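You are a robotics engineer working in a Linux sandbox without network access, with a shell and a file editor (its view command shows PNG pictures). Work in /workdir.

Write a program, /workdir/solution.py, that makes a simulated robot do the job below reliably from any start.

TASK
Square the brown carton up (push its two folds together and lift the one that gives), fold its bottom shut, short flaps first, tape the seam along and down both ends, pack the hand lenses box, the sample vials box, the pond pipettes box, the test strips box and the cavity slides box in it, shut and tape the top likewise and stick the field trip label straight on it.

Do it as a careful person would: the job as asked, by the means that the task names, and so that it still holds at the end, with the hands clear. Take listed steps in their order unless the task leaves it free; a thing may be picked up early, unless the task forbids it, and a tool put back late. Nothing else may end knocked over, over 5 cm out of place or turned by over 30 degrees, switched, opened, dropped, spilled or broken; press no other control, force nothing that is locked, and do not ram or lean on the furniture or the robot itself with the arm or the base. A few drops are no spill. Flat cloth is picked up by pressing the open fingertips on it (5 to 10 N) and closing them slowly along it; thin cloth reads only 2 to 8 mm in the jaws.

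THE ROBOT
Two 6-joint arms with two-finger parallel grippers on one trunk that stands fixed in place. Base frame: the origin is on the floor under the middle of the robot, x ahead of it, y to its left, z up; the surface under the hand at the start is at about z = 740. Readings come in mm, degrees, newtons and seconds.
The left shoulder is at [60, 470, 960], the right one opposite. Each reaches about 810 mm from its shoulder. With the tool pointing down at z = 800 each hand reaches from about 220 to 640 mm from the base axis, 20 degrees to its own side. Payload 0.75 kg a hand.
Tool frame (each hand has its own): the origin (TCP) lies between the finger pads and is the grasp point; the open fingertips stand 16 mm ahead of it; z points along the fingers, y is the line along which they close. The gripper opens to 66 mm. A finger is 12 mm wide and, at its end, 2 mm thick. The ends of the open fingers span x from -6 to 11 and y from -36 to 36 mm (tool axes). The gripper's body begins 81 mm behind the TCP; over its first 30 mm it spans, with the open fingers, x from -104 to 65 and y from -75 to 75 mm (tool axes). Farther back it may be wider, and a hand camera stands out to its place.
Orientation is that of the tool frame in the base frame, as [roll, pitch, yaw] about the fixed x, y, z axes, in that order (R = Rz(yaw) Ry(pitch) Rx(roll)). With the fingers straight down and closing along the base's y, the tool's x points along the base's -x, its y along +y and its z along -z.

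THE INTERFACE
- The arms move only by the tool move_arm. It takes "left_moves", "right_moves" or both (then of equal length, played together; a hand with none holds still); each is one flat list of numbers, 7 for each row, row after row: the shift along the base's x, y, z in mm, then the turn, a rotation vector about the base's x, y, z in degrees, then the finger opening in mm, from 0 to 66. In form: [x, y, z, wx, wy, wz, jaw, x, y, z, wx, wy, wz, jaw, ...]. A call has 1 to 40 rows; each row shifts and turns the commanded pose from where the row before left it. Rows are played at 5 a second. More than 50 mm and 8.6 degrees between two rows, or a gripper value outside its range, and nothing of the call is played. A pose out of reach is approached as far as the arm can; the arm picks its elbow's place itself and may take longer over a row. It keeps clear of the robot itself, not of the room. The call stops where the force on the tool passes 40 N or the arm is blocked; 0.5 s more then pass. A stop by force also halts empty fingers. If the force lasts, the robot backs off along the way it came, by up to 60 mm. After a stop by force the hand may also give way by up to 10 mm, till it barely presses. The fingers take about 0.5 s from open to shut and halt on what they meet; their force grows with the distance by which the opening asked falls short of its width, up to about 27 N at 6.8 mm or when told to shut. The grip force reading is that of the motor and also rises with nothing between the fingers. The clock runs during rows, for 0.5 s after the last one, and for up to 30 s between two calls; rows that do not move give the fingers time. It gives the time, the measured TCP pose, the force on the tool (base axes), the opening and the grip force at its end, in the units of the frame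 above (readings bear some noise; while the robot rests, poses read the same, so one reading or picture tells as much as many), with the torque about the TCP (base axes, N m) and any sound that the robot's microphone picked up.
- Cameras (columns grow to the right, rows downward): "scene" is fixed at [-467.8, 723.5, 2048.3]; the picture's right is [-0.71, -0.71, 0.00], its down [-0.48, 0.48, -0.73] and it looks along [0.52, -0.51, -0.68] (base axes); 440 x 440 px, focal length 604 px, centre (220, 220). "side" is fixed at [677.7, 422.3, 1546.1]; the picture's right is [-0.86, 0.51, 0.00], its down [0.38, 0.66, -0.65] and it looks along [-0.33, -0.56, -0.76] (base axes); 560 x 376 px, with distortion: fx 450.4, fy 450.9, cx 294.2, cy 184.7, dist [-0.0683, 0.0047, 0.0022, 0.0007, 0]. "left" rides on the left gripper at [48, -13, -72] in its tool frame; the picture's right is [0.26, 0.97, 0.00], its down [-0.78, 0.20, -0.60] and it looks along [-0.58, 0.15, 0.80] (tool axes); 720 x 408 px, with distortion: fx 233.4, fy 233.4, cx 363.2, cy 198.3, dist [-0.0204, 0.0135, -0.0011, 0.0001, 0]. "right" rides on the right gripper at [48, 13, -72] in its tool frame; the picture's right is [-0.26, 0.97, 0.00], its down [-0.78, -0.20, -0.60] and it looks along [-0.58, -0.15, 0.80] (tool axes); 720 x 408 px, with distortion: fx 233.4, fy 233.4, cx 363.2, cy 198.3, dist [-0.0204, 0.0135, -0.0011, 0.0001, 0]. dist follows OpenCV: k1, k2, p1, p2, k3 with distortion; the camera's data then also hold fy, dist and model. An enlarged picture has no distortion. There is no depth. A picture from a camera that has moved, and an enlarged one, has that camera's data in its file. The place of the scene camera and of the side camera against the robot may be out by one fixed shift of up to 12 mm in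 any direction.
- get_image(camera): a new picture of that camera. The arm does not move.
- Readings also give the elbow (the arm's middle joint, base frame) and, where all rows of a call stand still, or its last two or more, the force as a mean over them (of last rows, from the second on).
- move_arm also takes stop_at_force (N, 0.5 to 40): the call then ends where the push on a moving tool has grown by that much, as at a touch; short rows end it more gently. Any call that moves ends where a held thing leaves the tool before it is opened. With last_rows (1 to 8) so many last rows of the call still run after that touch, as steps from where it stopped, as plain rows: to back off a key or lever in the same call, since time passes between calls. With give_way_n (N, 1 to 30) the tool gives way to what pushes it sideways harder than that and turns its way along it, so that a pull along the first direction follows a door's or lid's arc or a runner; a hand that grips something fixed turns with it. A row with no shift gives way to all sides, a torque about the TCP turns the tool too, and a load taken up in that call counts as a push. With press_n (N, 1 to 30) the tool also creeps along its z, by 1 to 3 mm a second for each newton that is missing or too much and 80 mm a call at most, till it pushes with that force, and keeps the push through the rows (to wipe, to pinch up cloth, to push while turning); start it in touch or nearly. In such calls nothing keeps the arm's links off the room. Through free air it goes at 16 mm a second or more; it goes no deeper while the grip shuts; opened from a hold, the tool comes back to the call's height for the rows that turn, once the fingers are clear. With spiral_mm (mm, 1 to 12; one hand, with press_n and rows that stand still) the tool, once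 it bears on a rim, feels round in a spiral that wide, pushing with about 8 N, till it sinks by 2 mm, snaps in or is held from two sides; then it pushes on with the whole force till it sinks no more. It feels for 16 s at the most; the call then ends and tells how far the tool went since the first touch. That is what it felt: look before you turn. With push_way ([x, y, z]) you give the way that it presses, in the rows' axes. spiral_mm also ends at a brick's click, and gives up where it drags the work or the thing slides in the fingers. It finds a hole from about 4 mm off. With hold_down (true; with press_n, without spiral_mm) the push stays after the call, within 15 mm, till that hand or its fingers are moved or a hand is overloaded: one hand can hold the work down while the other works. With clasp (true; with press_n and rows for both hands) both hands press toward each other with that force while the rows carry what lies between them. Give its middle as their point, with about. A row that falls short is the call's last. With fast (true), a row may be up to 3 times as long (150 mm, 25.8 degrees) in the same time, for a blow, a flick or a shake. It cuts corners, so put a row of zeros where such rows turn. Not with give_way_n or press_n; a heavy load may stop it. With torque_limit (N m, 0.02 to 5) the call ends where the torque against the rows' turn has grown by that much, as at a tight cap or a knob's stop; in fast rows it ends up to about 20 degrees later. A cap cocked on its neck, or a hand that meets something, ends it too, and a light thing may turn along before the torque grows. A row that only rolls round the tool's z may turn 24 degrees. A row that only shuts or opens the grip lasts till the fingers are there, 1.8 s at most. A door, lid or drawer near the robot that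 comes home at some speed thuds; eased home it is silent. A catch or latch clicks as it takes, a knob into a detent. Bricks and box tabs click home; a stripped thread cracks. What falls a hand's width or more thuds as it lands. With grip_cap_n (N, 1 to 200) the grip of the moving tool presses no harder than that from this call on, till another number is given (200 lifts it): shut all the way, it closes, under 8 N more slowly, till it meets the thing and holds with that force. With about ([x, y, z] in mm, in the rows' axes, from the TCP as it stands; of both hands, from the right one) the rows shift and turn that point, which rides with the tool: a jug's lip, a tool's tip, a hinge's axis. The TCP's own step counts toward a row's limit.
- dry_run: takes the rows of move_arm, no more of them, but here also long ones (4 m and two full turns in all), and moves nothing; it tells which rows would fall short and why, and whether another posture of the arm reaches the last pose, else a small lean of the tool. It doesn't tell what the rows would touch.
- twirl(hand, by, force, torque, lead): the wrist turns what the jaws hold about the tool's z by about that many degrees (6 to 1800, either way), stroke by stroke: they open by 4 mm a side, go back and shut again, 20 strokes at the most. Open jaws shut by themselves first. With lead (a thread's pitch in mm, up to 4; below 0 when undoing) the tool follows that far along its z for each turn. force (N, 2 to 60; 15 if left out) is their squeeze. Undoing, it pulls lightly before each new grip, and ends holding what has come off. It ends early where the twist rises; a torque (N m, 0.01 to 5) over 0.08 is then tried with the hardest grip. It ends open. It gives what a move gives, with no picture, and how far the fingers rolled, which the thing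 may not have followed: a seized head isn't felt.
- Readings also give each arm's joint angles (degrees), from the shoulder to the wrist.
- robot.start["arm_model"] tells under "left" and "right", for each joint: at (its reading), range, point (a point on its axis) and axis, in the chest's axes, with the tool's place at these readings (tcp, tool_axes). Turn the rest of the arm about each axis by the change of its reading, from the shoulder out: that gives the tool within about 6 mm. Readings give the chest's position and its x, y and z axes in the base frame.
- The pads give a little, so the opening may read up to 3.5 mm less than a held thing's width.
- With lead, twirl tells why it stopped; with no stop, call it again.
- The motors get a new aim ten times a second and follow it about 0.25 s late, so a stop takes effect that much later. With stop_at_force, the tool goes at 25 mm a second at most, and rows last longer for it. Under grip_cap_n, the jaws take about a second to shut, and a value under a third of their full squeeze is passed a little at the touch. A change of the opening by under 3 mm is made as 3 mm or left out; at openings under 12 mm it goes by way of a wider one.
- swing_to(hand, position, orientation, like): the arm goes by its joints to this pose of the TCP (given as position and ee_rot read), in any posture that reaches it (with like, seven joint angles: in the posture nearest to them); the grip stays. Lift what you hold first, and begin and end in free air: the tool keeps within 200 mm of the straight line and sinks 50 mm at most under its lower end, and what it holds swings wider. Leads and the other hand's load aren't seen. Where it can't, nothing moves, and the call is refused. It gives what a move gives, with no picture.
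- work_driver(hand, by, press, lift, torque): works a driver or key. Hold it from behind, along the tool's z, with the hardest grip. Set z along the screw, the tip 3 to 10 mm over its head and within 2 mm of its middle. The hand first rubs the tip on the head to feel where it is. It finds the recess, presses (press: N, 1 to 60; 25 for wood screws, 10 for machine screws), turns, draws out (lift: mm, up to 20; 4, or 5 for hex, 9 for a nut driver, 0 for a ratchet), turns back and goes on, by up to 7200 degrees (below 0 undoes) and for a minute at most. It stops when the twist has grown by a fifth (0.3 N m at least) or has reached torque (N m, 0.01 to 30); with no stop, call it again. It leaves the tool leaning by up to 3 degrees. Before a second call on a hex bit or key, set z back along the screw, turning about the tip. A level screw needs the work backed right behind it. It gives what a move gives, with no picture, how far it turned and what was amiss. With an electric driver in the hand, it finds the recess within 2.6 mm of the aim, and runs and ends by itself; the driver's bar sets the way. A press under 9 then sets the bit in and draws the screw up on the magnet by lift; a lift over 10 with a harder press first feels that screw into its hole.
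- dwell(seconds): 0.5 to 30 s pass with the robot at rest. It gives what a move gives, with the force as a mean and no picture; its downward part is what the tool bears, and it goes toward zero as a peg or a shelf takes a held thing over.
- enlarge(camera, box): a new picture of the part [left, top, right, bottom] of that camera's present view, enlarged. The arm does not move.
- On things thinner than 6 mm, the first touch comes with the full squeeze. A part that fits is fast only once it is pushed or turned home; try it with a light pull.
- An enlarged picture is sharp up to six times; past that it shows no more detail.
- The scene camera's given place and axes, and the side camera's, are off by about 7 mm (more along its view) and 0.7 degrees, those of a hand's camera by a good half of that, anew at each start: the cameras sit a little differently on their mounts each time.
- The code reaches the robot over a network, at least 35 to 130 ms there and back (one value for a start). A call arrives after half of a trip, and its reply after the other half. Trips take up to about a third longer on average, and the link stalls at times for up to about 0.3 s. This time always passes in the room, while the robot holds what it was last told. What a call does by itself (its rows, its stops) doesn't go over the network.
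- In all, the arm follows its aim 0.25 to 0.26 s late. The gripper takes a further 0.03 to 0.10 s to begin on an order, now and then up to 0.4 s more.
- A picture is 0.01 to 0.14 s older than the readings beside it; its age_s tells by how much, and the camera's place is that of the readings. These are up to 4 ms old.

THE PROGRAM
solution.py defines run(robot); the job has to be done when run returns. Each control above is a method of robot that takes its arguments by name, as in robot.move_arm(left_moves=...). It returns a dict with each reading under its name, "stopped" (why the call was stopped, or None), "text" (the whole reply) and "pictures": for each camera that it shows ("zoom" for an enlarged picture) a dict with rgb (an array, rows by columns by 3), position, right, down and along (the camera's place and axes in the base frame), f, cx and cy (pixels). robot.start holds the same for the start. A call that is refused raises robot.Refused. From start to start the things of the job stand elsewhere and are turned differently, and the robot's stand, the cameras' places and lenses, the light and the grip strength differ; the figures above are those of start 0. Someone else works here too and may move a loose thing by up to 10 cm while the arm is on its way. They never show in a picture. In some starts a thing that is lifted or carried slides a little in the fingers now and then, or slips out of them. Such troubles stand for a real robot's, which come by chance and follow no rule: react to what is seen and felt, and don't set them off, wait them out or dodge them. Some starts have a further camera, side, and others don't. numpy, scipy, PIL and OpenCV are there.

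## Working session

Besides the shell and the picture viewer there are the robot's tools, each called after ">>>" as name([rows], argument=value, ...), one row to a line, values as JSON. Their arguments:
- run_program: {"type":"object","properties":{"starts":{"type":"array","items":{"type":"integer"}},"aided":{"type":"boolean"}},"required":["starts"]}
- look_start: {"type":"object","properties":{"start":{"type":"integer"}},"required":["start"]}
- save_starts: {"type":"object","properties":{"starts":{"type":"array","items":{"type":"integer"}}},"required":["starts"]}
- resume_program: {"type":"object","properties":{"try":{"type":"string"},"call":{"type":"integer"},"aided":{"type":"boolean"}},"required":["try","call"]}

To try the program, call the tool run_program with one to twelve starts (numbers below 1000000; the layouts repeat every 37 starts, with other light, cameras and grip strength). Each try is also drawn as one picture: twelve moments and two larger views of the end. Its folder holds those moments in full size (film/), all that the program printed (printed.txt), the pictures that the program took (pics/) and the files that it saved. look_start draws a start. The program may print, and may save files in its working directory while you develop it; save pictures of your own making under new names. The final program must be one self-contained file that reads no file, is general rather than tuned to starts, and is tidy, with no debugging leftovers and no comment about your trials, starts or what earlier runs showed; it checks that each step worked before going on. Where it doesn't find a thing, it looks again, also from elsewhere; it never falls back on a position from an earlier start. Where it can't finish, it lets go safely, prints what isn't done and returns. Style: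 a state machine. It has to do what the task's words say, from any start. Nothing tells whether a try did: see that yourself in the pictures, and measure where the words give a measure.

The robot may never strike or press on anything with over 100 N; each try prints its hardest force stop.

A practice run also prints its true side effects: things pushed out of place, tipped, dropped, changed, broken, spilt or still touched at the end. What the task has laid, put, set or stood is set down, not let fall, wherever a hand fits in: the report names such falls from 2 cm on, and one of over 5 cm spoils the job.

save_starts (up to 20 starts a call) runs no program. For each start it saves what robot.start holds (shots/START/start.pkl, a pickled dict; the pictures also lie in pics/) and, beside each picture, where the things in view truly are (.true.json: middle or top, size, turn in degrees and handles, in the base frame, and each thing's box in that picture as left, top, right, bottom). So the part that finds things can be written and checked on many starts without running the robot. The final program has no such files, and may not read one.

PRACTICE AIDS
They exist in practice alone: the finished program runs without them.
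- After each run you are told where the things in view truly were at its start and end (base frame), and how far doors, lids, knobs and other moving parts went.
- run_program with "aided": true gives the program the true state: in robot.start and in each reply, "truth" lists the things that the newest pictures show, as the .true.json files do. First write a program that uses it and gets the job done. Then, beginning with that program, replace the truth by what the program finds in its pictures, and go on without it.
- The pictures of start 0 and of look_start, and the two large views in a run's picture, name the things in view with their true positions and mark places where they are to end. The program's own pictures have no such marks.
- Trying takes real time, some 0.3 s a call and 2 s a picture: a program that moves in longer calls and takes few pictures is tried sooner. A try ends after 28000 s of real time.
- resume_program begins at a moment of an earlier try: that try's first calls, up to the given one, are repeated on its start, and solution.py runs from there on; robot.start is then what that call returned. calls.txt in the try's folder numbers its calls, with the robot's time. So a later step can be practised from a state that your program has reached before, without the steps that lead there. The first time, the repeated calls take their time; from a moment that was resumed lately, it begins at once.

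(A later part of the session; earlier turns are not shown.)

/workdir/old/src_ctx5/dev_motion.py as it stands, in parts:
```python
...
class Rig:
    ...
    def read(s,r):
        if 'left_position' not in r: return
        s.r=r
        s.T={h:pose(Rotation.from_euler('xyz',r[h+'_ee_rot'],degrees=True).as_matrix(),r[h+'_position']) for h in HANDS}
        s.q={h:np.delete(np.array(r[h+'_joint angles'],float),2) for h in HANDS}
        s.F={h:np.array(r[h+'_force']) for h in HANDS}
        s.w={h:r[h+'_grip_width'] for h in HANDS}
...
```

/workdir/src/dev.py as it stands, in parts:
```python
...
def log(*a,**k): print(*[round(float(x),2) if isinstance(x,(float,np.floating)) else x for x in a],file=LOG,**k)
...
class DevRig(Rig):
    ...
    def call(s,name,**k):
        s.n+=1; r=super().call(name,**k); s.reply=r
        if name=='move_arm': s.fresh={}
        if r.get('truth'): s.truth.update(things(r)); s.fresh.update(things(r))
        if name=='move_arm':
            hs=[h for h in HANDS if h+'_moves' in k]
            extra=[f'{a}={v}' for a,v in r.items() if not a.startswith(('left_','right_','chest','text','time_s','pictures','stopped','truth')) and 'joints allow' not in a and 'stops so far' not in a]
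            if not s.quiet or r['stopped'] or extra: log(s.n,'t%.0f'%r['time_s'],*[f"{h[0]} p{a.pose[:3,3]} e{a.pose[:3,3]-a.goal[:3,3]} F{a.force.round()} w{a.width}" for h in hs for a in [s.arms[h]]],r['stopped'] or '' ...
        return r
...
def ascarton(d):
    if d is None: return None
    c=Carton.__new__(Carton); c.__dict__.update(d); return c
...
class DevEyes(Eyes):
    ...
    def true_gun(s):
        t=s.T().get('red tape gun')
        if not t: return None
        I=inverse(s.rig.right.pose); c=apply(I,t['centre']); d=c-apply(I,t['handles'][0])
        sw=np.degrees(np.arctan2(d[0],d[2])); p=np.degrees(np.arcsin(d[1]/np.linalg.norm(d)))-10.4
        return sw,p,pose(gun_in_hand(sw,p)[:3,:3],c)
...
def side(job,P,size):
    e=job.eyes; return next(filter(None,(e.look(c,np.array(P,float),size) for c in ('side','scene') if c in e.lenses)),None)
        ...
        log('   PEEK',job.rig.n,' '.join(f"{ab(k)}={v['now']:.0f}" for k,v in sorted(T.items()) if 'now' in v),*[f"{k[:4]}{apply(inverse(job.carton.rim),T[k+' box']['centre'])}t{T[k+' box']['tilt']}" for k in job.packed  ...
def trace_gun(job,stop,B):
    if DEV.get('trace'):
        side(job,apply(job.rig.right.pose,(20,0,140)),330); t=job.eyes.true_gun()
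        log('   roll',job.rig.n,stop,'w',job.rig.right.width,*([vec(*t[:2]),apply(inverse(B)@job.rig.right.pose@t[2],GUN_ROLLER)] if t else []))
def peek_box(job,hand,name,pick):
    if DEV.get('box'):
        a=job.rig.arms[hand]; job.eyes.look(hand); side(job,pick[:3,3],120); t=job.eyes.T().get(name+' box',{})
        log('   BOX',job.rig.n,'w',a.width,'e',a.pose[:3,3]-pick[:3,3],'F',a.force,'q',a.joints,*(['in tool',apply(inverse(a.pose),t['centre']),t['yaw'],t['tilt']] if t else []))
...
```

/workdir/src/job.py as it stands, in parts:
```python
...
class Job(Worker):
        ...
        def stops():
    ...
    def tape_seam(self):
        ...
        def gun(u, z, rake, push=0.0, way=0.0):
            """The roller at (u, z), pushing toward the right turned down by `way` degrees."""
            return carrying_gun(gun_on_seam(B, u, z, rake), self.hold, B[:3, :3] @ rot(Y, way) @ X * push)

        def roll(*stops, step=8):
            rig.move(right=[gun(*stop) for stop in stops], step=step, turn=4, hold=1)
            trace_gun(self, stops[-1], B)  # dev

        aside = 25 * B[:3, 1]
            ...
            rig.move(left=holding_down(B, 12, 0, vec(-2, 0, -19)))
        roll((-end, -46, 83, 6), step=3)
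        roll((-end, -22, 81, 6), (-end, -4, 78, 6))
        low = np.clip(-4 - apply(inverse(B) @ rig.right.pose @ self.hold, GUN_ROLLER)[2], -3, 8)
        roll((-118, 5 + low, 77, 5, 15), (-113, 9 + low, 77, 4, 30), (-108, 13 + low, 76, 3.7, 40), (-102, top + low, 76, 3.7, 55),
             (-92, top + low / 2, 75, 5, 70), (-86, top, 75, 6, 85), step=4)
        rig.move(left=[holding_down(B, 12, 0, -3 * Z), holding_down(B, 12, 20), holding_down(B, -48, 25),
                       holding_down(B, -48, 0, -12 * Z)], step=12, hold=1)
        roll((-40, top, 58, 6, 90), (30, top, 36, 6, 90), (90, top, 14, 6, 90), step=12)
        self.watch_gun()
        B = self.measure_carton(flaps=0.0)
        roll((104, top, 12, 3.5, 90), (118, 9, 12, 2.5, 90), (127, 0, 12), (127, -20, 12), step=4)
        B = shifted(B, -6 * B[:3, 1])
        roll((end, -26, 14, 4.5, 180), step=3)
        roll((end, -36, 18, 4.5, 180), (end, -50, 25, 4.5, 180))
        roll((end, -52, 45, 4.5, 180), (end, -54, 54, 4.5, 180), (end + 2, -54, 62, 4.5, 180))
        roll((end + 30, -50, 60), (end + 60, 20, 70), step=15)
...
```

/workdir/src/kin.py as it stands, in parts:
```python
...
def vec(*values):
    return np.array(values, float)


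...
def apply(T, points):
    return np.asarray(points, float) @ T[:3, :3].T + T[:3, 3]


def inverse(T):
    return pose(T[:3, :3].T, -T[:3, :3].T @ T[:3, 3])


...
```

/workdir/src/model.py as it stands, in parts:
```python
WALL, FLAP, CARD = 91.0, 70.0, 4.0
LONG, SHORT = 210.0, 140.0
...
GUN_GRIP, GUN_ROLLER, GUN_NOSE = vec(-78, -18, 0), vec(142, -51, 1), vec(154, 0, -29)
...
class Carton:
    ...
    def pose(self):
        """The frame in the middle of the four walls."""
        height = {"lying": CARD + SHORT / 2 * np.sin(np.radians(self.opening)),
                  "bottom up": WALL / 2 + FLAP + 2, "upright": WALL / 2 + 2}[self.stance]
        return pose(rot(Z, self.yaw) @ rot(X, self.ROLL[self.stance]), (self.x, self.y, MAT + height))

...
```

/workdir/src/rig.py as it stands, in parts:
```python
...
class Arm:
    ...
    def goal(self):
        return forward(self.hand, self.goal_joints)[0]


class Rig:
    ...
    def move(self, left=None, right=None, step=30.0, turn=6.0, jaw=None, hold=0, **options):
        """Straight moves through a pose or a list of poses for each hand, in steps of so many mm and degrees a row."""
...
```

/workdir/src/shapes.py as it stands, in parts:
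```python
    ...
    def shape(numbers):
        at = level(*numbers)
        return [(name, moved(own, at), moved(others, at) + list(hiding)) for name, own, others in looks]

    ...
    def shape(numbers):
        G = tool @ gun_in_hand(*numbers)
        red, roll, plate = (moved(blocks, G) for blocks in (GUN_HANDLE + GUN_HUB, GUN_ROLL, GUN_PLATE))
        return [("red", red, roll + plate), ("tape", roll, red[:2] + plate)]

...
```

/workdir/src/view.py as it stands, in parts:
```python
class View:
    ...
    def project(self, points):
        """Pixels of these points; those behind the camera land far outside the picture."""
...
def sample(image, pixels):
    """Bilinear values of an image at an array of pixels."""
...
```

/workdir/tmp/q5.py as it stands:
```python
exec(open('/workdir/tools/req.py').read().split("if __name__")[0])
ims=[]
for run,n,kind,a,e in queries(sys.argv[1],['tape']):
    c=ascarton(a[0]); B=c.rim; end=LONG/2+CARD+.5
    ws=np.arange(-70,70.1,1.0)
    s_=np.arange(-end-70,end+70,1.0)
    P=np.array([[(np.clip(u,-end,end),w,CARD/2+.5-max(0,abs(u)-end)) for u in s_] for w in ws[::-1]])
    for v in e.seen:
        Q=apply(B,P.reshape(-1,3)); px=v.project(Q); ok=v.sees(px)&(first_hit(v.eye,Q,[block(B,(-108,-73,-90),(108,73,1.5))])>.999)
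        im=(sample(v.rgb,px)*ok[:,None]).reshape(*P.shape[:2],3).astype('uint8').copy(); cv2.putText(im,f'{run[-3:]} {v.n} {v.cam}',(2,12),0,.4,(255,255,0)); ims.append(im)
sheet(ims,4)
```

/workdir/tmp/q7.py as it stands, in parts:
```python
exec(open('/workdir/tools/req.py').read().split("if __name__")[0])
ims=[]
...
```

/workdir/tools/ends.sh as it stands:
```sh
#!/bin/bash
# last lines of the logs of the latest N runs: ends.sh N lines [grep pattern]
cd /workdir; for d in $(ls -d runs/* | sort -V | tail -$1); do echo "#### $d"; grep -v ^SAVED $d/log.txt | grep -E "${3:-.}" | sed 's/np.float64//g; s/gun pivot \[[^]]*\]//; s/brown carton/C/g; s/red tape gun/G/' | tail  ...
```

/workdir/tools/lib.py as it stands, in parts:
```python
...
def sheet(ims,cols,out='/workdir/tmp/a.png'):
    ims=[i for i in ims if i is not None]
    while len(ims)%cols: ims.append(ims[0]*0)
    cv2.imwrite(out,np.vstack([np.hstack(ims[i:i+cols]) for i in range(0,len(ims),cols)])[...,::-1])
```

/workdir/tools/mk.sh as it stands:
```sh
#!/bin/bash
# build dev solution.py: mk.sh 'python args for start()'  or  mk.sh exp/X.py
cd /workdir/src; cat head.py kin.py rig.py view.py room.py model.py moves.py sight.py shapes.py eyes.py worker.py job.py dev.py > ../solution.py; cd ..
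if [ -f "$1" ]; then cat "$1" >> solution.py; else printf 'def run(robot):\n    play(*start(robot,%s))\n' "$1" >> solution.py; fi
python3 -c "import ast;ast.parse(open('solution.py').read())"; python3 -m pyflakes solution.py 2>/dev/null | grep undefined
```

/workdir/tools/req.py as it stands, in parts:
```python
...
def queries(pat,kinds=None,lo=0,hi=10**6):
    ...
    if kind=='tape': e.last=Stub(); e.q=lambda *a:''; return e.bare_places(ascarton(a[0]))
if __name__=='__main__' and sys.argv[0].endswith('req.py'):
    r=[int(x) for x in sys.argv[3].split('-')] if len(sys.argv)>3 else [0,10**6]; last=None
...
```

View /workdir/tmp/a.png

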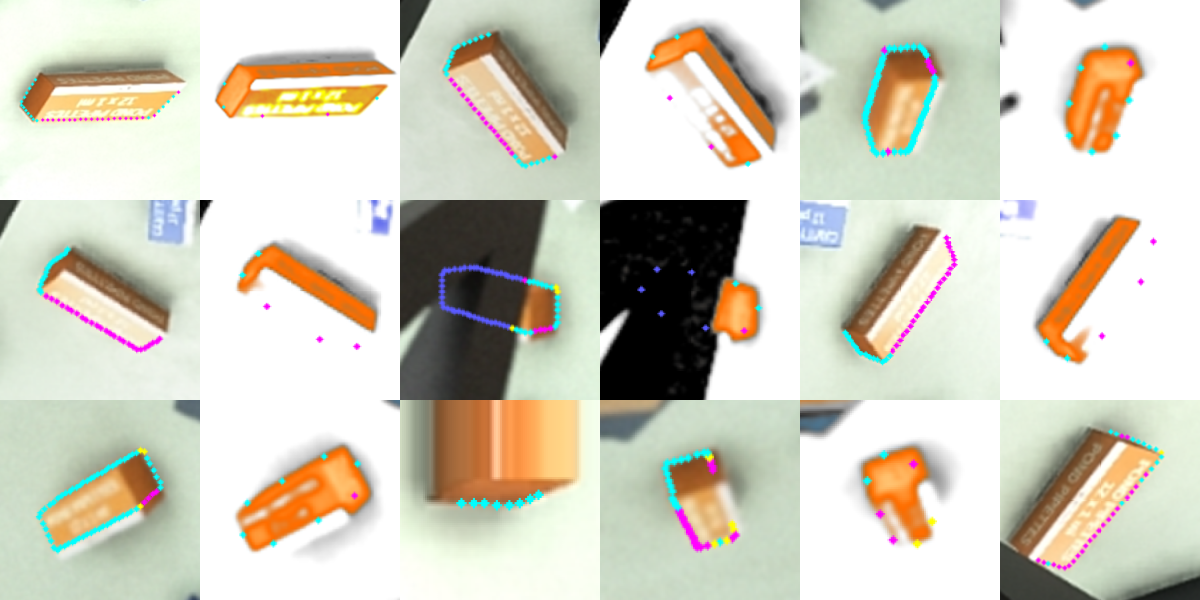

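```bash
cd /workdir && grep -n "TROUBLE\|tape \|heard\|hang\|tape_seam" runs/098_start24/log.txt | cut -c1-170 | head -42;  grep  "tape \|heard\|hang\|tape_seam" runs/098_start30/log.txt | cut -c1-170; sed -i "s/for v in e.seen:/for v in [v for v in e.seen if v.cam!='right'][-3:]+[v for v in e.seen if v.cam=='right']:/" tmp/q5.py; python3 tmp/q5.py '098_start[23][40]'
```

```text
9:   red tape gun #32 LRLRLR 777 0.89 d0.5 [ 372.2 -521.6  769.    13.8] | err [-5.8 -3.6  0.  -1.2] 
60:   red tape gun #222 LRscsi 329 0.92 d0.9 [ 379.6 -538.6  769.    12.5] | err [1.  1.6 0.  0.8] 
61:   hang #231 LRscsi 294 0.54 d0.4 [12.1  1.4  0.9  3.4  5.6] | true [12.2  0.1] roller err [-2.7  8.2  2.2]
62:== tape_seam 232 t342
63:   hang #236 Rscsi 275 0.50 d0.5 [12.3  0.   0.8  2.8  7. ] | true [11.8 -0.1] roller err [0.3 2.1 2.6]
65:243 t354 r p[ 264.1  -15.  1096. ] e[-5.6  5.2 -5.1] F[ -4.  -8. -11.] w22.6  heard=rip
66:244 t357 r p[ 263.7  -34.  1134.1] e[-5.8  7.3 -8.7] F[ 5. 22.  6.] w22.6  heard=rip
67:245 t361 r p[ 261.9  -82.5 1151.8] e[-0.6  0.1 -2.3] F[ 4. 12.  6.] w21.7  heard=rip
68:247 t374 r p[ 268.2 -448.4 1006.4] e[ 0.2  1.4 -1.1] F[-4.  6.  2.] w22.0  heard=snap, rip, rip, rip, rip
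69:   hang #251 LRscsi 268 0.45 d0.6 [12.8  3.   1.6  2.   6.7] | true [12.2  3.7] roller err [ 0.8 -0.5  3.2]
71:257 t382 r p[ 257.8 -478.2  963.6] e[ 0.5 -2.3 -4.4] F[ 2. -6. -4.] w22.6  heard=rip
72:259 t389 r p[ 258.8 -346.5 1075.2] e[  1.6 -10.3  -4.4] F[-4. -9. -7.] w22.6  heard=snap
74:   red tape gun #269 LRscsi 311 0.66 d0.9 [ 381.8 -540.3  769.    13.1] | err [1.3 1.9 0.  0.4] 
75:== check_tape 269 t0
77:   tape 0.17 0.1 0.58 0.52 0.01
78:!! TROUBLE check_tape 279 the tape does not hold the right wall
120:   red tape gun #394 LRscsi 302 0.93 d0.9 [ 381.8 -540.3  769.    13. ] | err [1.3 2.  0.  0.3] 
121:   hang #403 LRscsi 296 0.57 d0.5 [-0.3 -1.   0.7  0.7  0.1] | true [-1.4  0.2] roller err [ 0.4 -1.6 -1.3]
122:   hang #408 LRscsi 298 0.54 d0.5 [-0.1 -1.2  0.7 -0.2 -0.5] | true [-1.   0.1] roller err [ 0.  -2.4 -2. ]
123:   hang #413 LRscsi 313 0.51 d0.5 [ 5.8 -0.1  1.1  3.6  0.1] | true [5.2 0.5] roller err [-1.3  0.6  2.7]
124:   hang #418 LRscsi 399 0.60 d0.4 [11.7  0.6  1.   1.9 -0.6] | true [11.2  0.8] roller err [-1.6  2.9  0.8]
125:== tape_seam 419 t559
126:   hang #423 Rscsi 261 0.47 d0.5 [13.  -0.   2.   0.6  1.7] | true [11.2  0.2] roller err [5.  0.9 0.3]
128:430 t572 r p[ 314.2  -41.4 1098.3] e[-3.8  6.9 -0.8] F[-3. -1. -6.] w22.9  heard=rip
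129:431 t574 r p[ 312.7  -61.2 1140.1] e[-4.3  7.9 -0.7] F[ 7. 18.  6.] w22.6  heard=rip
130:432 t578 r p[ 312.7 -109.3 1152.3] e[ 4.4 -0.5  0.2] F[ 7. 12.  5.] w21.7  heard=rip
131:434 t591 r p[ 305.2 -473.6 1010.9] e[2.3 0.6 4. ] F[-4.  5.  1.] w21.7  heard=snap, rip, rip, rip
132:   hang #438 LRscsi 276 0.45 d0.6 [12.2  1.5  1.7  3.1  1.2] | true [11.1  2.3] roller err [2.5 0.  2.7]
134:444 t599 r p[ 301.1 -509.2  968.6] e[ 3.4 -6.   0.2] F[  4. -11.  -7.] w21.7  heard=rip
135:445 t601 r p[ 300.8 -487.5  987.4] e[ 2.4 -5.5  1.9] F[ 4. -8. -7.] w22.0  heard=rip
136:446 t606 r p[ 301.5 -373.  1081.7] e[  3.1 -10.2   1.5] F[ 1. -6. -7.] w22.6  heard=snap
138:   red tape gun #456 LRscsi 304 0.66 d0.9 [ 384.3 -539.8  769.    13.3] | err [1.8 1.5 0.  0.6] 
139:== check_tape 456 t0
141:   tape 0.2 0.1 0.61 0.54 0.56
236:   red tape gun #801 LRscsi 294 0.93 d0.9 [ 384.1 -540.1  769.    13.4]
237:   hang #810 LRscsi 269 0.50 d0.5 [-6.5 -0.5  0.7  2.2  1.1] | true [-7.4  0.1] roller err [-2.8  1.   1. ]
238:   hang #815 LRscsi 280 0.54 d0.5 [-0.2 -0.5  0.6  1.1  1. ] | true [-1.3  0.2] roller err [-1.7  0.4 -0.5]
239:   hang #820 LRscsi 242 0.41 d0.5 [5.7 0.1 1.1 3.9 1.9] | true [ 4.9 -0. ] roller err [-2.7  3.4  3.1]
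240:   hang #825 LRscsi 338 0.53 d0.5 [11.4  0.3  0.9  2.1  1.7] | true [10.5  0.3] roller err [-2.6  2.9  2.2]
241:== tape_seam 826 t1163
242:   hang #830 Rscsi 282 0.52 d0.6 [11.7 -0.1  2.1  1.7  1.7] | true [10.   0.2] roller err [3.4 0.7 1.4]
244:836 t1175 r p[ 330.6  -29.3 1030.3] e[-4.6  6.2  0.7] F[-6. -7. -8.] w22.6  heard=rip
   red tape gun #32 LRLRLR 1078 0.88 d0.6 [ 441.4 -534.6  769.    12.5] | err [-12.6  -6.6   0.   -0.5] 
   red tape gun #221 LRscsi 324 0.95 d0.9 [ 442.1 -534.4  769.    12.2] | err [-0.1  1.8  0.   0.4] 
   hang #230 LRscsi 372 0.61 d0.5 [14.2 -0.9  0.4  3.8  1.5] | true [14.1  0.4] roller err [-1.5 -2.3 -1.2]
== tape_seam 231 t318
   hang #235 Rscsi 345 0.70 d0.5 [14.3 -1.3  0.5  4.2  2.8] | true [13.8 -1.4] roller err [0.4 1.8 0.3]
243 t332 r p[ 312.4  -56.1 1135.7] e[-6.2  9.2 -8.9] F[ 9. 23.  5.] w23.0  heard=rip, rip
244 t336 r p[ 309.6 -105.3 1156.4] e[-0.4 -0.   0.8] F[ 5. 10.  9.] w21.9  heard=rip
246 t348 r p[ 307.  -473.6 1006.1] e[-1.1 -0.2 -1.9] F[-3.  5.  1.] w22.4  heard=rip, rip, rip, rip, rip
   hang #250 LRscsi 272 0.51 d0.6 [15.3  3.9  1.2  5.7  3.1] | true [14.5  3.6] roller err [1.5 1.7 1.7]
256 t356 r p[ 301.4 -504.   964.7] e[ 0.3 -4.6 -4. ] F[ 2. -6. -6.] w23.0  heard=rip
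258 t363 r p[ 304.6 -368.9 1079.5] e[  1.7 -11.   -3.2] F[ 1. -8. -3.] w23.0  heard=snap
   red tape gun #268 LRscsi 337 0.71 d0.9 [ 441.9 -536.3  769.    12.2] | err [-0.2  1.9  0.   0.4] 
== check_tape 268 t0
   tape 0.23 0.79 0.74 0.76 0.53
   red tape gun #613 LRscsi 327 0.83 d0.9 [ 441.9 -536.5  769.    12.2]
   hang #622 LRscsi 366 0.67 d0.5 [14.5 -1.   0.5  3.6  0.9]
== tape_seam 623 t862
   hang #627 Rscsi 334 0.67 d0.6 [15.  -1.4  0.3  3.7  2.5]
633 t873 r p[ 332.   -30.1 1027.4] e[-6.1  6.7 -4.3] F[-5. -9. -8.] w23.0  heard=rip
634 t875 r p[ 329.2  -49.  1065.2] e[-7.6  8.8 -8.3] F[ 8. 19.  1.] w23.0  heard=snap, rip
635 t880 r p[ 326.6  -97.7 1085.6] e[0.7 0.3 0.7] F[ 6. 11.  5.] w21.9  heard=rip
637 t892 r p[ 312.3 -464.3  936.3] e[-0.2  1.2 -1.6] F[-3.  4.  1.] w22.4  heard=rip, rip, rip, rip, rip, rip
   hang #641 LRscsi 227 0.48 d0.6 [15.2  4.3  1.1  4.7  2.1] | true [15.   4.1] roller err [-1.1  2.1  3.1]
647 t899 r p[ 308.7 -497.3  894. ] e[ 0.7 -6.  -4.4] F[ 2. -9. -3.] w23.0  heard=rip
648 t901 r p[ 310.6 -476.5  913.3] e[ 1.3 -6.3 -2.3] F[  4.  -9. -10.] w23.0  heard=rip, snap, rip
649 t906 r p[ 317.3 -364.5 1009.4] e[  2.7 -12.8  -2.2] F[  0. -10.  -2.] w23.0  heard=rip, rip, snap
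   red tape gun #659 LRscsi 452 0.95 d0.7 [ 440.5 -537.1  769.    11.8] | err [0.4 2.  0.  0. ] 
== check_tape 659 t0
   tape 0.16 0.75 0.73 0.74 0.59
```

View /workdir/tmp/a.png

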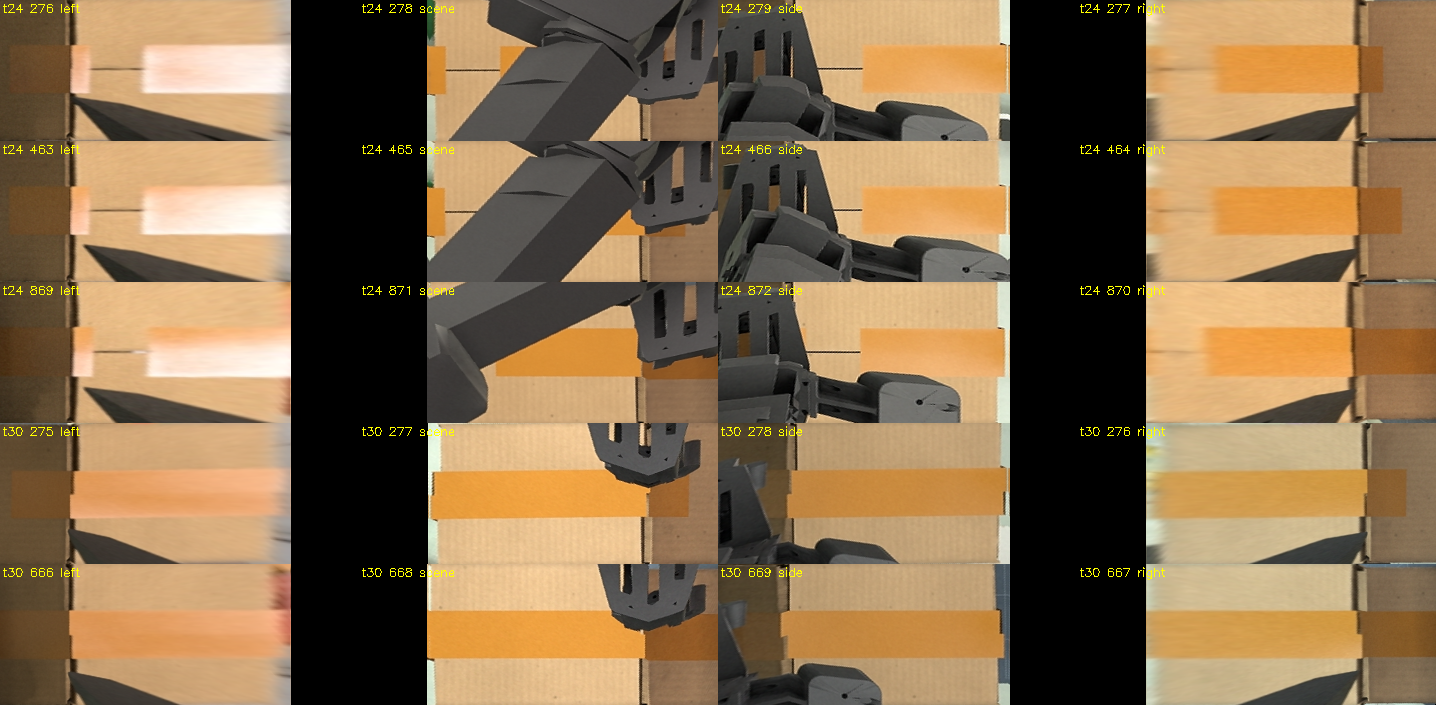

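```bash
cd /workdir; python3 - <<'E'
p='src/job.py'; s=open(p).read()
s=s.replace('''            rig.move(right=[gun(*stop) for stop in stops], step=step, turn=4, hold=1)
            trace_gun(self, stops[-1], B)  # dev
''','''            if DEV.get("trace", 0) > 1:  # dev
                return [(rig.move(right=gun(*stop), step=step, turn=4), trace_gun(self, stop, B)) for stop in stops]  # dev
            rig.move(right=[gun(*stop) for stop in stops], step=step, turn=4, hold=1)
            trace_gun(self, stops[-1], B)  # dev
''')
s=s.replace('''        roll((-40, top, 58, 6, 90), (30''','''        trace_gun(self, (), B)  # dev
        roll((-70, top, 69, 6, 90), (-55, top, 64, 6, 90), (-40, top, 58, 6, 90), (30''')
open(p,'w').write(s)
p='src/dev.py'; s=open(p).read()
a=s.index('def trace_gun'); b=s.index('def peek_box')
s=s[:a]+'''def trace_gun(job,stop,B):
    if DEV.get('trace'):
        a=job.rig.right; side(job,apply(a.pose,(20,0,140)),330); t=job.eyes.true_gun(); I=inverse(B)
        log('   roll',job.rig.n,tuple(round(float(x),1) for x in stop),'w',a.width,'e',I[:3,:3]@(apply(a.pose@job.hold,GUN_ROLLER)-apply(a.goal@job.hold,GUN_ROLLER)),'own',apply(I@a.pose@job.hold,GUN_ROLLER),*(['true',vec(*t[:2]),apply(I@a.pose@t[2],GUN_ROLLER)] if t else []),*job.rig.sounds[DEV.get('heard',0):]); DEV['heard']=len(job.rig.sounds)
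'''+s[b:]
s=s.replace("if not a.startswith(('left_',","if not (a=='heard' and DEV.get('trace')) and not a.startswith(('left_',")
open(p,'w').write(s)
E
tools/mk.sh "'098_start24',232,halt=0,trace=2,stop='put_gun_back'"
```

```text
(no output)
```

>>> resume_program(try="098_start24", call=232, aided=true)

```text
start 24: the program ran to its end; ended at 407 s after 74 calls; force stops 0; side effects: pond gun is still touched; picture: runs/099_start24/film.png
truly, at the start (base frame, mm): brown carton middle [365.0, -126.0, 743.0], turned -98.0 degrees; hand lenses box middle [345.0, 168.0, 756.0], turned -35.0 degrees; brown carton inside top [325.0, -121.0, 815.0], turned -98.0 degrees; sample vials box middle [367.0, 62.0, 758.0], turned 82.0 degrees; pond pipettes box middle [400.0, 298.0, 754.0], turned 165.0 degrees; test strips box middle [228.0, 116.0, 753.0], turned -122.0 degrees; cavity slides box middle [550.0, 163.0, 751.0], turned 166.0 degrees; field trip label middle [555.0, -47.0, 815.0], turned -96.0 degrees; brown carton left wall middle [370.0, -92.0, 750.0], turned to 2.0 degrees (shut 90.0, open 0.0); brown carton back wall middle [344.0, -265.0, 752.0], turned to 178.0 degrees (shut 90.0, open 0.0); brown carton front top flap middle [445.0, -138.0, 743.0], turned to 0.0 degrees (shut 90.0, open 0.0); brown carton left top flap middle [446.0, -103.0, 750.0], turned to 0.0 degrees (shut 90.0, open 0.0); brown carton back top flap middle [425.0, -277.0, 752.0], turned to 0.0 degrees (shut 90.0, open 0.0); brown carton front bottom flap middle [284.0, -114.0, 743.0], turned to 0.0 degrees (shut 90.0, open 0.0); brown carton left bottom flap middle [293.0, -80.0, 750.0], turned to 0.0 degrees (shut 90.0, open 0.0); brown carton back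 bottom flap middle [264.0, -253.0, 752.0], turned to 0.0 degrees (shut 90.0, open 0.0)
truly, at the end (base frame, mm): brown carton middle [209.0, -142.0, 858.0], turned -87.0 degrees; hand lenses box middle [389.0, 197.0, 756.0], turned 142.0 degrees; brown carton inside top [281.0, -138.0, 898.0], turned -87.0 degrees; sample vials box middle [506.0, 358.0, 757.0], turned 166.0 degrees; pond pipettes box middle [400.0, 298.0, 754.0], turned 165.0 degrees; test strips box middle [266.0, 276.0, 753.0], turned 139.0 degrees; cavity slides box middle [550.0, 163.0, 751.0], turned 166.0 degrees; field trip label middle [555.0, -47.0, 815.0], turned -96.0 degrees; brown carton front bottom flap middle [245.0, -140.0, 904.0], turned to 89.6 degrees (shut 90.0, open 0.0); brown carton left bottom flap middle [278.0, -67.0, 900.0], turned to 89.6 degrees (shut 90.0, open 0.0); red tape gun middle [276.0, -326.0, 1070.0], turned 92.0 degrees; brown carton back bottom flap middle [317.0, -137.0, 904.0], turned to 89.4 degrees (shut 90.0, open 0.0); brown carton left wall middle [276.0, -32.0, 858.0], turned to 89.8 degrees (shut 90.0, open 0.0); brown carton right bottom flap middle [284.0, -210.0, 900.0], turned to 89.6 degrees (shut 90.0, open 0.0); brown carton back wall middle [353.0, -135.0, 858.0], turned to 90.2 degrees (shut 90.0, open 0.0); brown carton right wall middle [286.0, -245.0, 858.0], turned to 89.8 degrees (shut 90.0, open 0.0)
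truly, parts that move: brown carton left wall turns from 90 (shut) to 0 (open) degrees: 2 at the start, 2 to 135 on the way, 89.8 at the end; brown carton back wall turns from 90 (shut) to 0 (open) degrees: 178 at the start, 45 to 178 on the way, 90.2 at the end; brown carton front top flap turns from 90 (shut) to 0 (open) degrees: 0 at the start, -0.9 to 3.8 on the way, -0.8 at the end; brown carton left top flap turns from 90 (shut) to 0 (open) degrees: 0 at the start, 0 to 1.5 on the way, -0 at the end; brown carton back top flap turns from 90 (shut) to 0 (open) degrees: 0 at the start, -1 to 5.5 on the way, 1 at the end; brown carton front bottom flap turns from 90 (shut) to 0 (open) degrees: 0 at the start, -9.2 to 90.3 on the way, 89.6 at the end; brown carton left bottom flap turns from 90 (shut) to 0 (open) degrees: 0 at the start, -2.2 to 104.7 on the way, 89.6 at the end; brown carton back bottom flap turns from 90 (shut) to 0 (open) degrees: 0 at the start, -8.5 to 89.5 on the way, 89.4 at the end
```

```bash
cd /workdir && tools/ends.sh 1 60
```

```text
#### runs/099_start24
== tape_seam 232 t0
   hang #236 Rscsi 273 0.49 d0.5 [12.4 -0.   0.8  2.6  7.3] | true [11.8 -0.1] roller err [0.3 2.1 2.5]
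   C #240 LRscsi 308 0.75 d0.8 bo [ 280.7 -138.7  -89.2   89.6] [90 90 90 90] | err [-0.6  2.2  0.3 -0.2] [90 89 90 90] 
   roll 242 (-129.0, -46.0, 83.0) w 21.7 e [ 4.2 -3.3 -6.8] own [-130.6   -0.6  -44.3] true [12.   0.4] [-129.5   -1.3  -41.7]
   roll 245 (-121.0, -46.0, 83.0, 6.0) w 22.6 e [-7.3 -8.1 -5.4] own [-95.1   3.1 -44. ] true [12.3  6.3] [-117.4    0.6  -43.3] rip
   roll 247 (-121.0, -22.0, 81.0, 6.0) w 22.6 e [-7.2 -9.6 -8.3] own [-95.1   1.6 -23.7] true [13.   6.3] [-117.4   -3.2  -22.1] rip
   roll 249 (-121.0, -4.0, 78.0, 6.0) w 22.6 e [-7.3 -9.2 -8.1] own [-95.3   2.1  -6.7] true [12.2  6.8] [-119.3    0.5   -3.7] rip
   roll 251 (-118.0, 7.7, 77.0, 5.0, 15.0) w 22.3 e [-4.2 -4.8 -6.9] own [-91.9   4.2   4.5] true [12.3  6. ] [-112.3    1.9    7.3] rip
   roll 253 (-113.0, 11.7, 77.0, 4.0, 30.0) w 21.7 e [-1.6 -4.9 -6.8] own [-99.2   2.    8.2] true [12.7  2.7] [-106.8   -1.8   10.3]
   roll 255 (-108.0, 15.7, 76.0, 3.7, 40.0) w 21.7 e [ 2.  -2.8 -7.4] own [-95.5   3.   11.4] true [12.6  1.1] [-96.7  -0.2  13.3]
   roll 257 (-102.0, 16.7, 76.0, 3.7, 55.0) w 21.7 e [ 2.2 -1.9 -7.8] own [-92.6   2.6  11.6] true [12.6  0.7] [-92.3  -0.2  13.3]
   roll 259 (-92.0, 15.3, 75.0, 5.0, 70.0) w 21.7 e [ 1.2 -1.8 -4.5] own [-84.2   1.4  11.4] true [12.5  1.3] [-85.4  -0.7  13.7]
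   roll 261 (-86.0, 14.0, 75.0, 6.0, 85.0) w 21.7 e [ 1.7 -0.2 -2.4] own [-82.8   0.6  11.5] true [12.5  1.1] [-83.5  -2.1  13.6]
   roll 263 () w 21.7 e [ 2.  -0.2 -2.4] own [-82.5   0.6  11.4] true [12.4  1. ] [-83.5  -2.2  13.6]
   roll 265 (-70.0, 14.0, 69.0, 6.0, 90.0) w 21.7 e [ 2.   0.8 -2.8] own [-67.7   0.8  11.1] true [12.3  0.8] [-68.1  -1.6  13.2]
   roll 267 (-55.0, 14.0, 64.0, 6.0, 90.0) w 21.7 e [ 2.7  0.5 -2.4] own [-50.8   0.6  11. ] true [12.6  1.1] [-51.8  -2.6  13.1]
   roll 269 (-40.0, 14.0, 58.0, 6.0, 90.0) w 21.7 e [ 0.3  0.1 -1.9] own [-36.8   0.2  10.5] true [12.6  0.7] [-36.1  -2.3  12.4]
   roll 271 (30.0, 14.0, 36.0, 6.0, 90.0) w 21.7 e [-3.5  0.2  2.3] own [32.6  0.  10.1] true [12.4  1.2] [34.5 -2.1 13.1] snap rip rip
   roll 273 (90.0, 14.0, 14.0, 6.0, 90.0) w 22.0 e [-2.8 -0.3  2.9] own [94.  -0.6  2.3] true [12.4  3.6] [93.9 -3.5 13.4] rip rip
   hang #277 LRscsi 273 0.46 d0.6 [12.5  2.9  1.4  1.5  7.1] | true [12.3  3.7] roller err [-1.1  0.4  3.8]
   C #281 LRscsi 193 0.57 d1.2 bo [ 284.4 -139.3  -90.1   91. ] [90 90 90 90] | err [ 1.3  2.8 -1.   1.2] [90 90 90 90] 
   roll 283 (104.0, 14.0, 12.0, 3.5, 90.0) w 21.7 e [-0.3 -4.  -3.7] own [104.7  -3.    9.1] true [11.8  1.6] [106.   -3.2  12.9]
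   roll 285 (118.0, 9.0, 12.0, 2.5, 90.0) w 21.7 e [ 0.7 -4.2 -6.5] own [118.2  -2.8   5.2] true [11.9  0.1] [121.6  -3.2   3.2]
   roll 287 (127.0, 0.0, 12.0) w 21.7 e [ 1.  -1.9 -6.5] own [124.3   0.4   6.4] true [12.3 -0.5] [128.2  -1.3   2.2]
   roll 289 (127.0, -20.0, 12.0) w 21.7 e [ 1.2 -1.7 -5.9] own [124.4   0.4 -13.1] true [11.7 -0.1] [127.5   0.3 -16.4]
   roll 291 (121.0, -26.0, 14.0, 4.5, 180.0) w 22.6 e [ 3.6  0.2 -8.2] own [111.9  -2.3  -6.2] true [11.9 -6.1] [124.1  -2.  -30.8] rip
   roll 293 (121.0, -36.0, 18.0, 4.5, 180.0) w 22.6 e [ 3.8  0.6 -7.2] own [110.1  -1.5 -15.4] true [11.3 -5.6] [122.6   0.2 -37.5]
   roll 295 (121.0, -50.0, 25.0, 4.5, 180.0) w 22.6 e [ 4.8  0.4 -7.2] own [107.8  -0.7 -29.9] true [12. -6.] [124.4  -0.8 -52.2]
   roll 297 (121.0, -52.0, 45.0, 4.5, 180.0) w 22.6 e [ 9.3  0.5 -7.6] own [101.5   2.1 -34.3] true [11.6 -6. ] [123.7   4.2 -50. ]
   roll 299 (121.0, -54.0, 54.0, 4.5, 180.0) w 22.6 e [15.1  3.9 -8.4] own [102.2   4.9 -39. ] true [11.6 -5.7] [125.6   7.4 -50.4] snap
   roll 301 (123.0, -54.0, 62.0, 4.5, 180.0) w 22.6 e [18.8  7.5 -7.9] own [104.7   7.2 -41.4] true [11.6 -5.8] [129.6   9.5 -50. ]
   roll 303 (151.0, -50.0, 60.0) w 22.6 e [ 5.2 -3.3 -3. ] own [147.1   0.4 -45.3] true [11.6 -5.8] [172.1   2.1 -53. ]
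   roll 305 (181.0, 20.0, 70.0) w 22.6 e [ 1.4 -5.  -7.3] own [175.1  -2.4  18.4] true [12.4 -5.6] [201.   -2.5  15.6]
== put_gun_back 306 t407
```

```bash
cd /workdir && cat > tools/tape.py <<'E'
# tape.py RUNGLOB : unrolled tape pictures (best hand views), contrast stretched -> tmp/a.png
exec(open('/workdir/tools/req.py').read().split("if __name__")[0])
ims=[]
for run,n,kind,a,e in queries(sys.argv[1],['tape']):
    c=ascarton(a[0]); B=c.rim; end=LONG/2+CARD+.5
    ws=np.arange(-45,45.1,1.0); s_=np.arange(-end-91,end+91,1.0)
    P=np.array([[(np.clip(u,-end,end),w,CARD/2+.5-max(0,abs(u)-end)) for u in s_] for w in ws[::-1]]); Q=apply(B,P.reshape(-1,3))
    L=[v for v in e.seen if v.cam=='left'][-1]; R=[v for v in e.seen if v.cam=='right'][-1]
    im=np.where((s_<0)[None,:,None],*[sample(v.rgb,v.project(Q)).reshape(*P.shape[:2],3) for v in (L,R)]).astype(float)
    for m in (s_<-end,(s_>=-end)&(s_<0),(s_>=0)&(s_<=end),s_>end):
        k=np.median(im[[0,1,2,3,4,5,-1,-2,-3,-4,-5]][:,m],axis=(0,1)); im[:,m]=(im[:,m]/k-1)*(350 if m[0] else 200)+150
    im=np.clip(im,0,255).astype('uint8').copy(); cv2.putText(im,f'{run} {n} {c.end}',(100,12),0,.4,(0,0,0))
    for x in (91-40,len(s_)-91+40): im[-6:,x]=0
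    ims.append(im)
sheet(ims,3)
E
python3 tools/tape.py '09[4-8]*'
```

```text
(no output)
```

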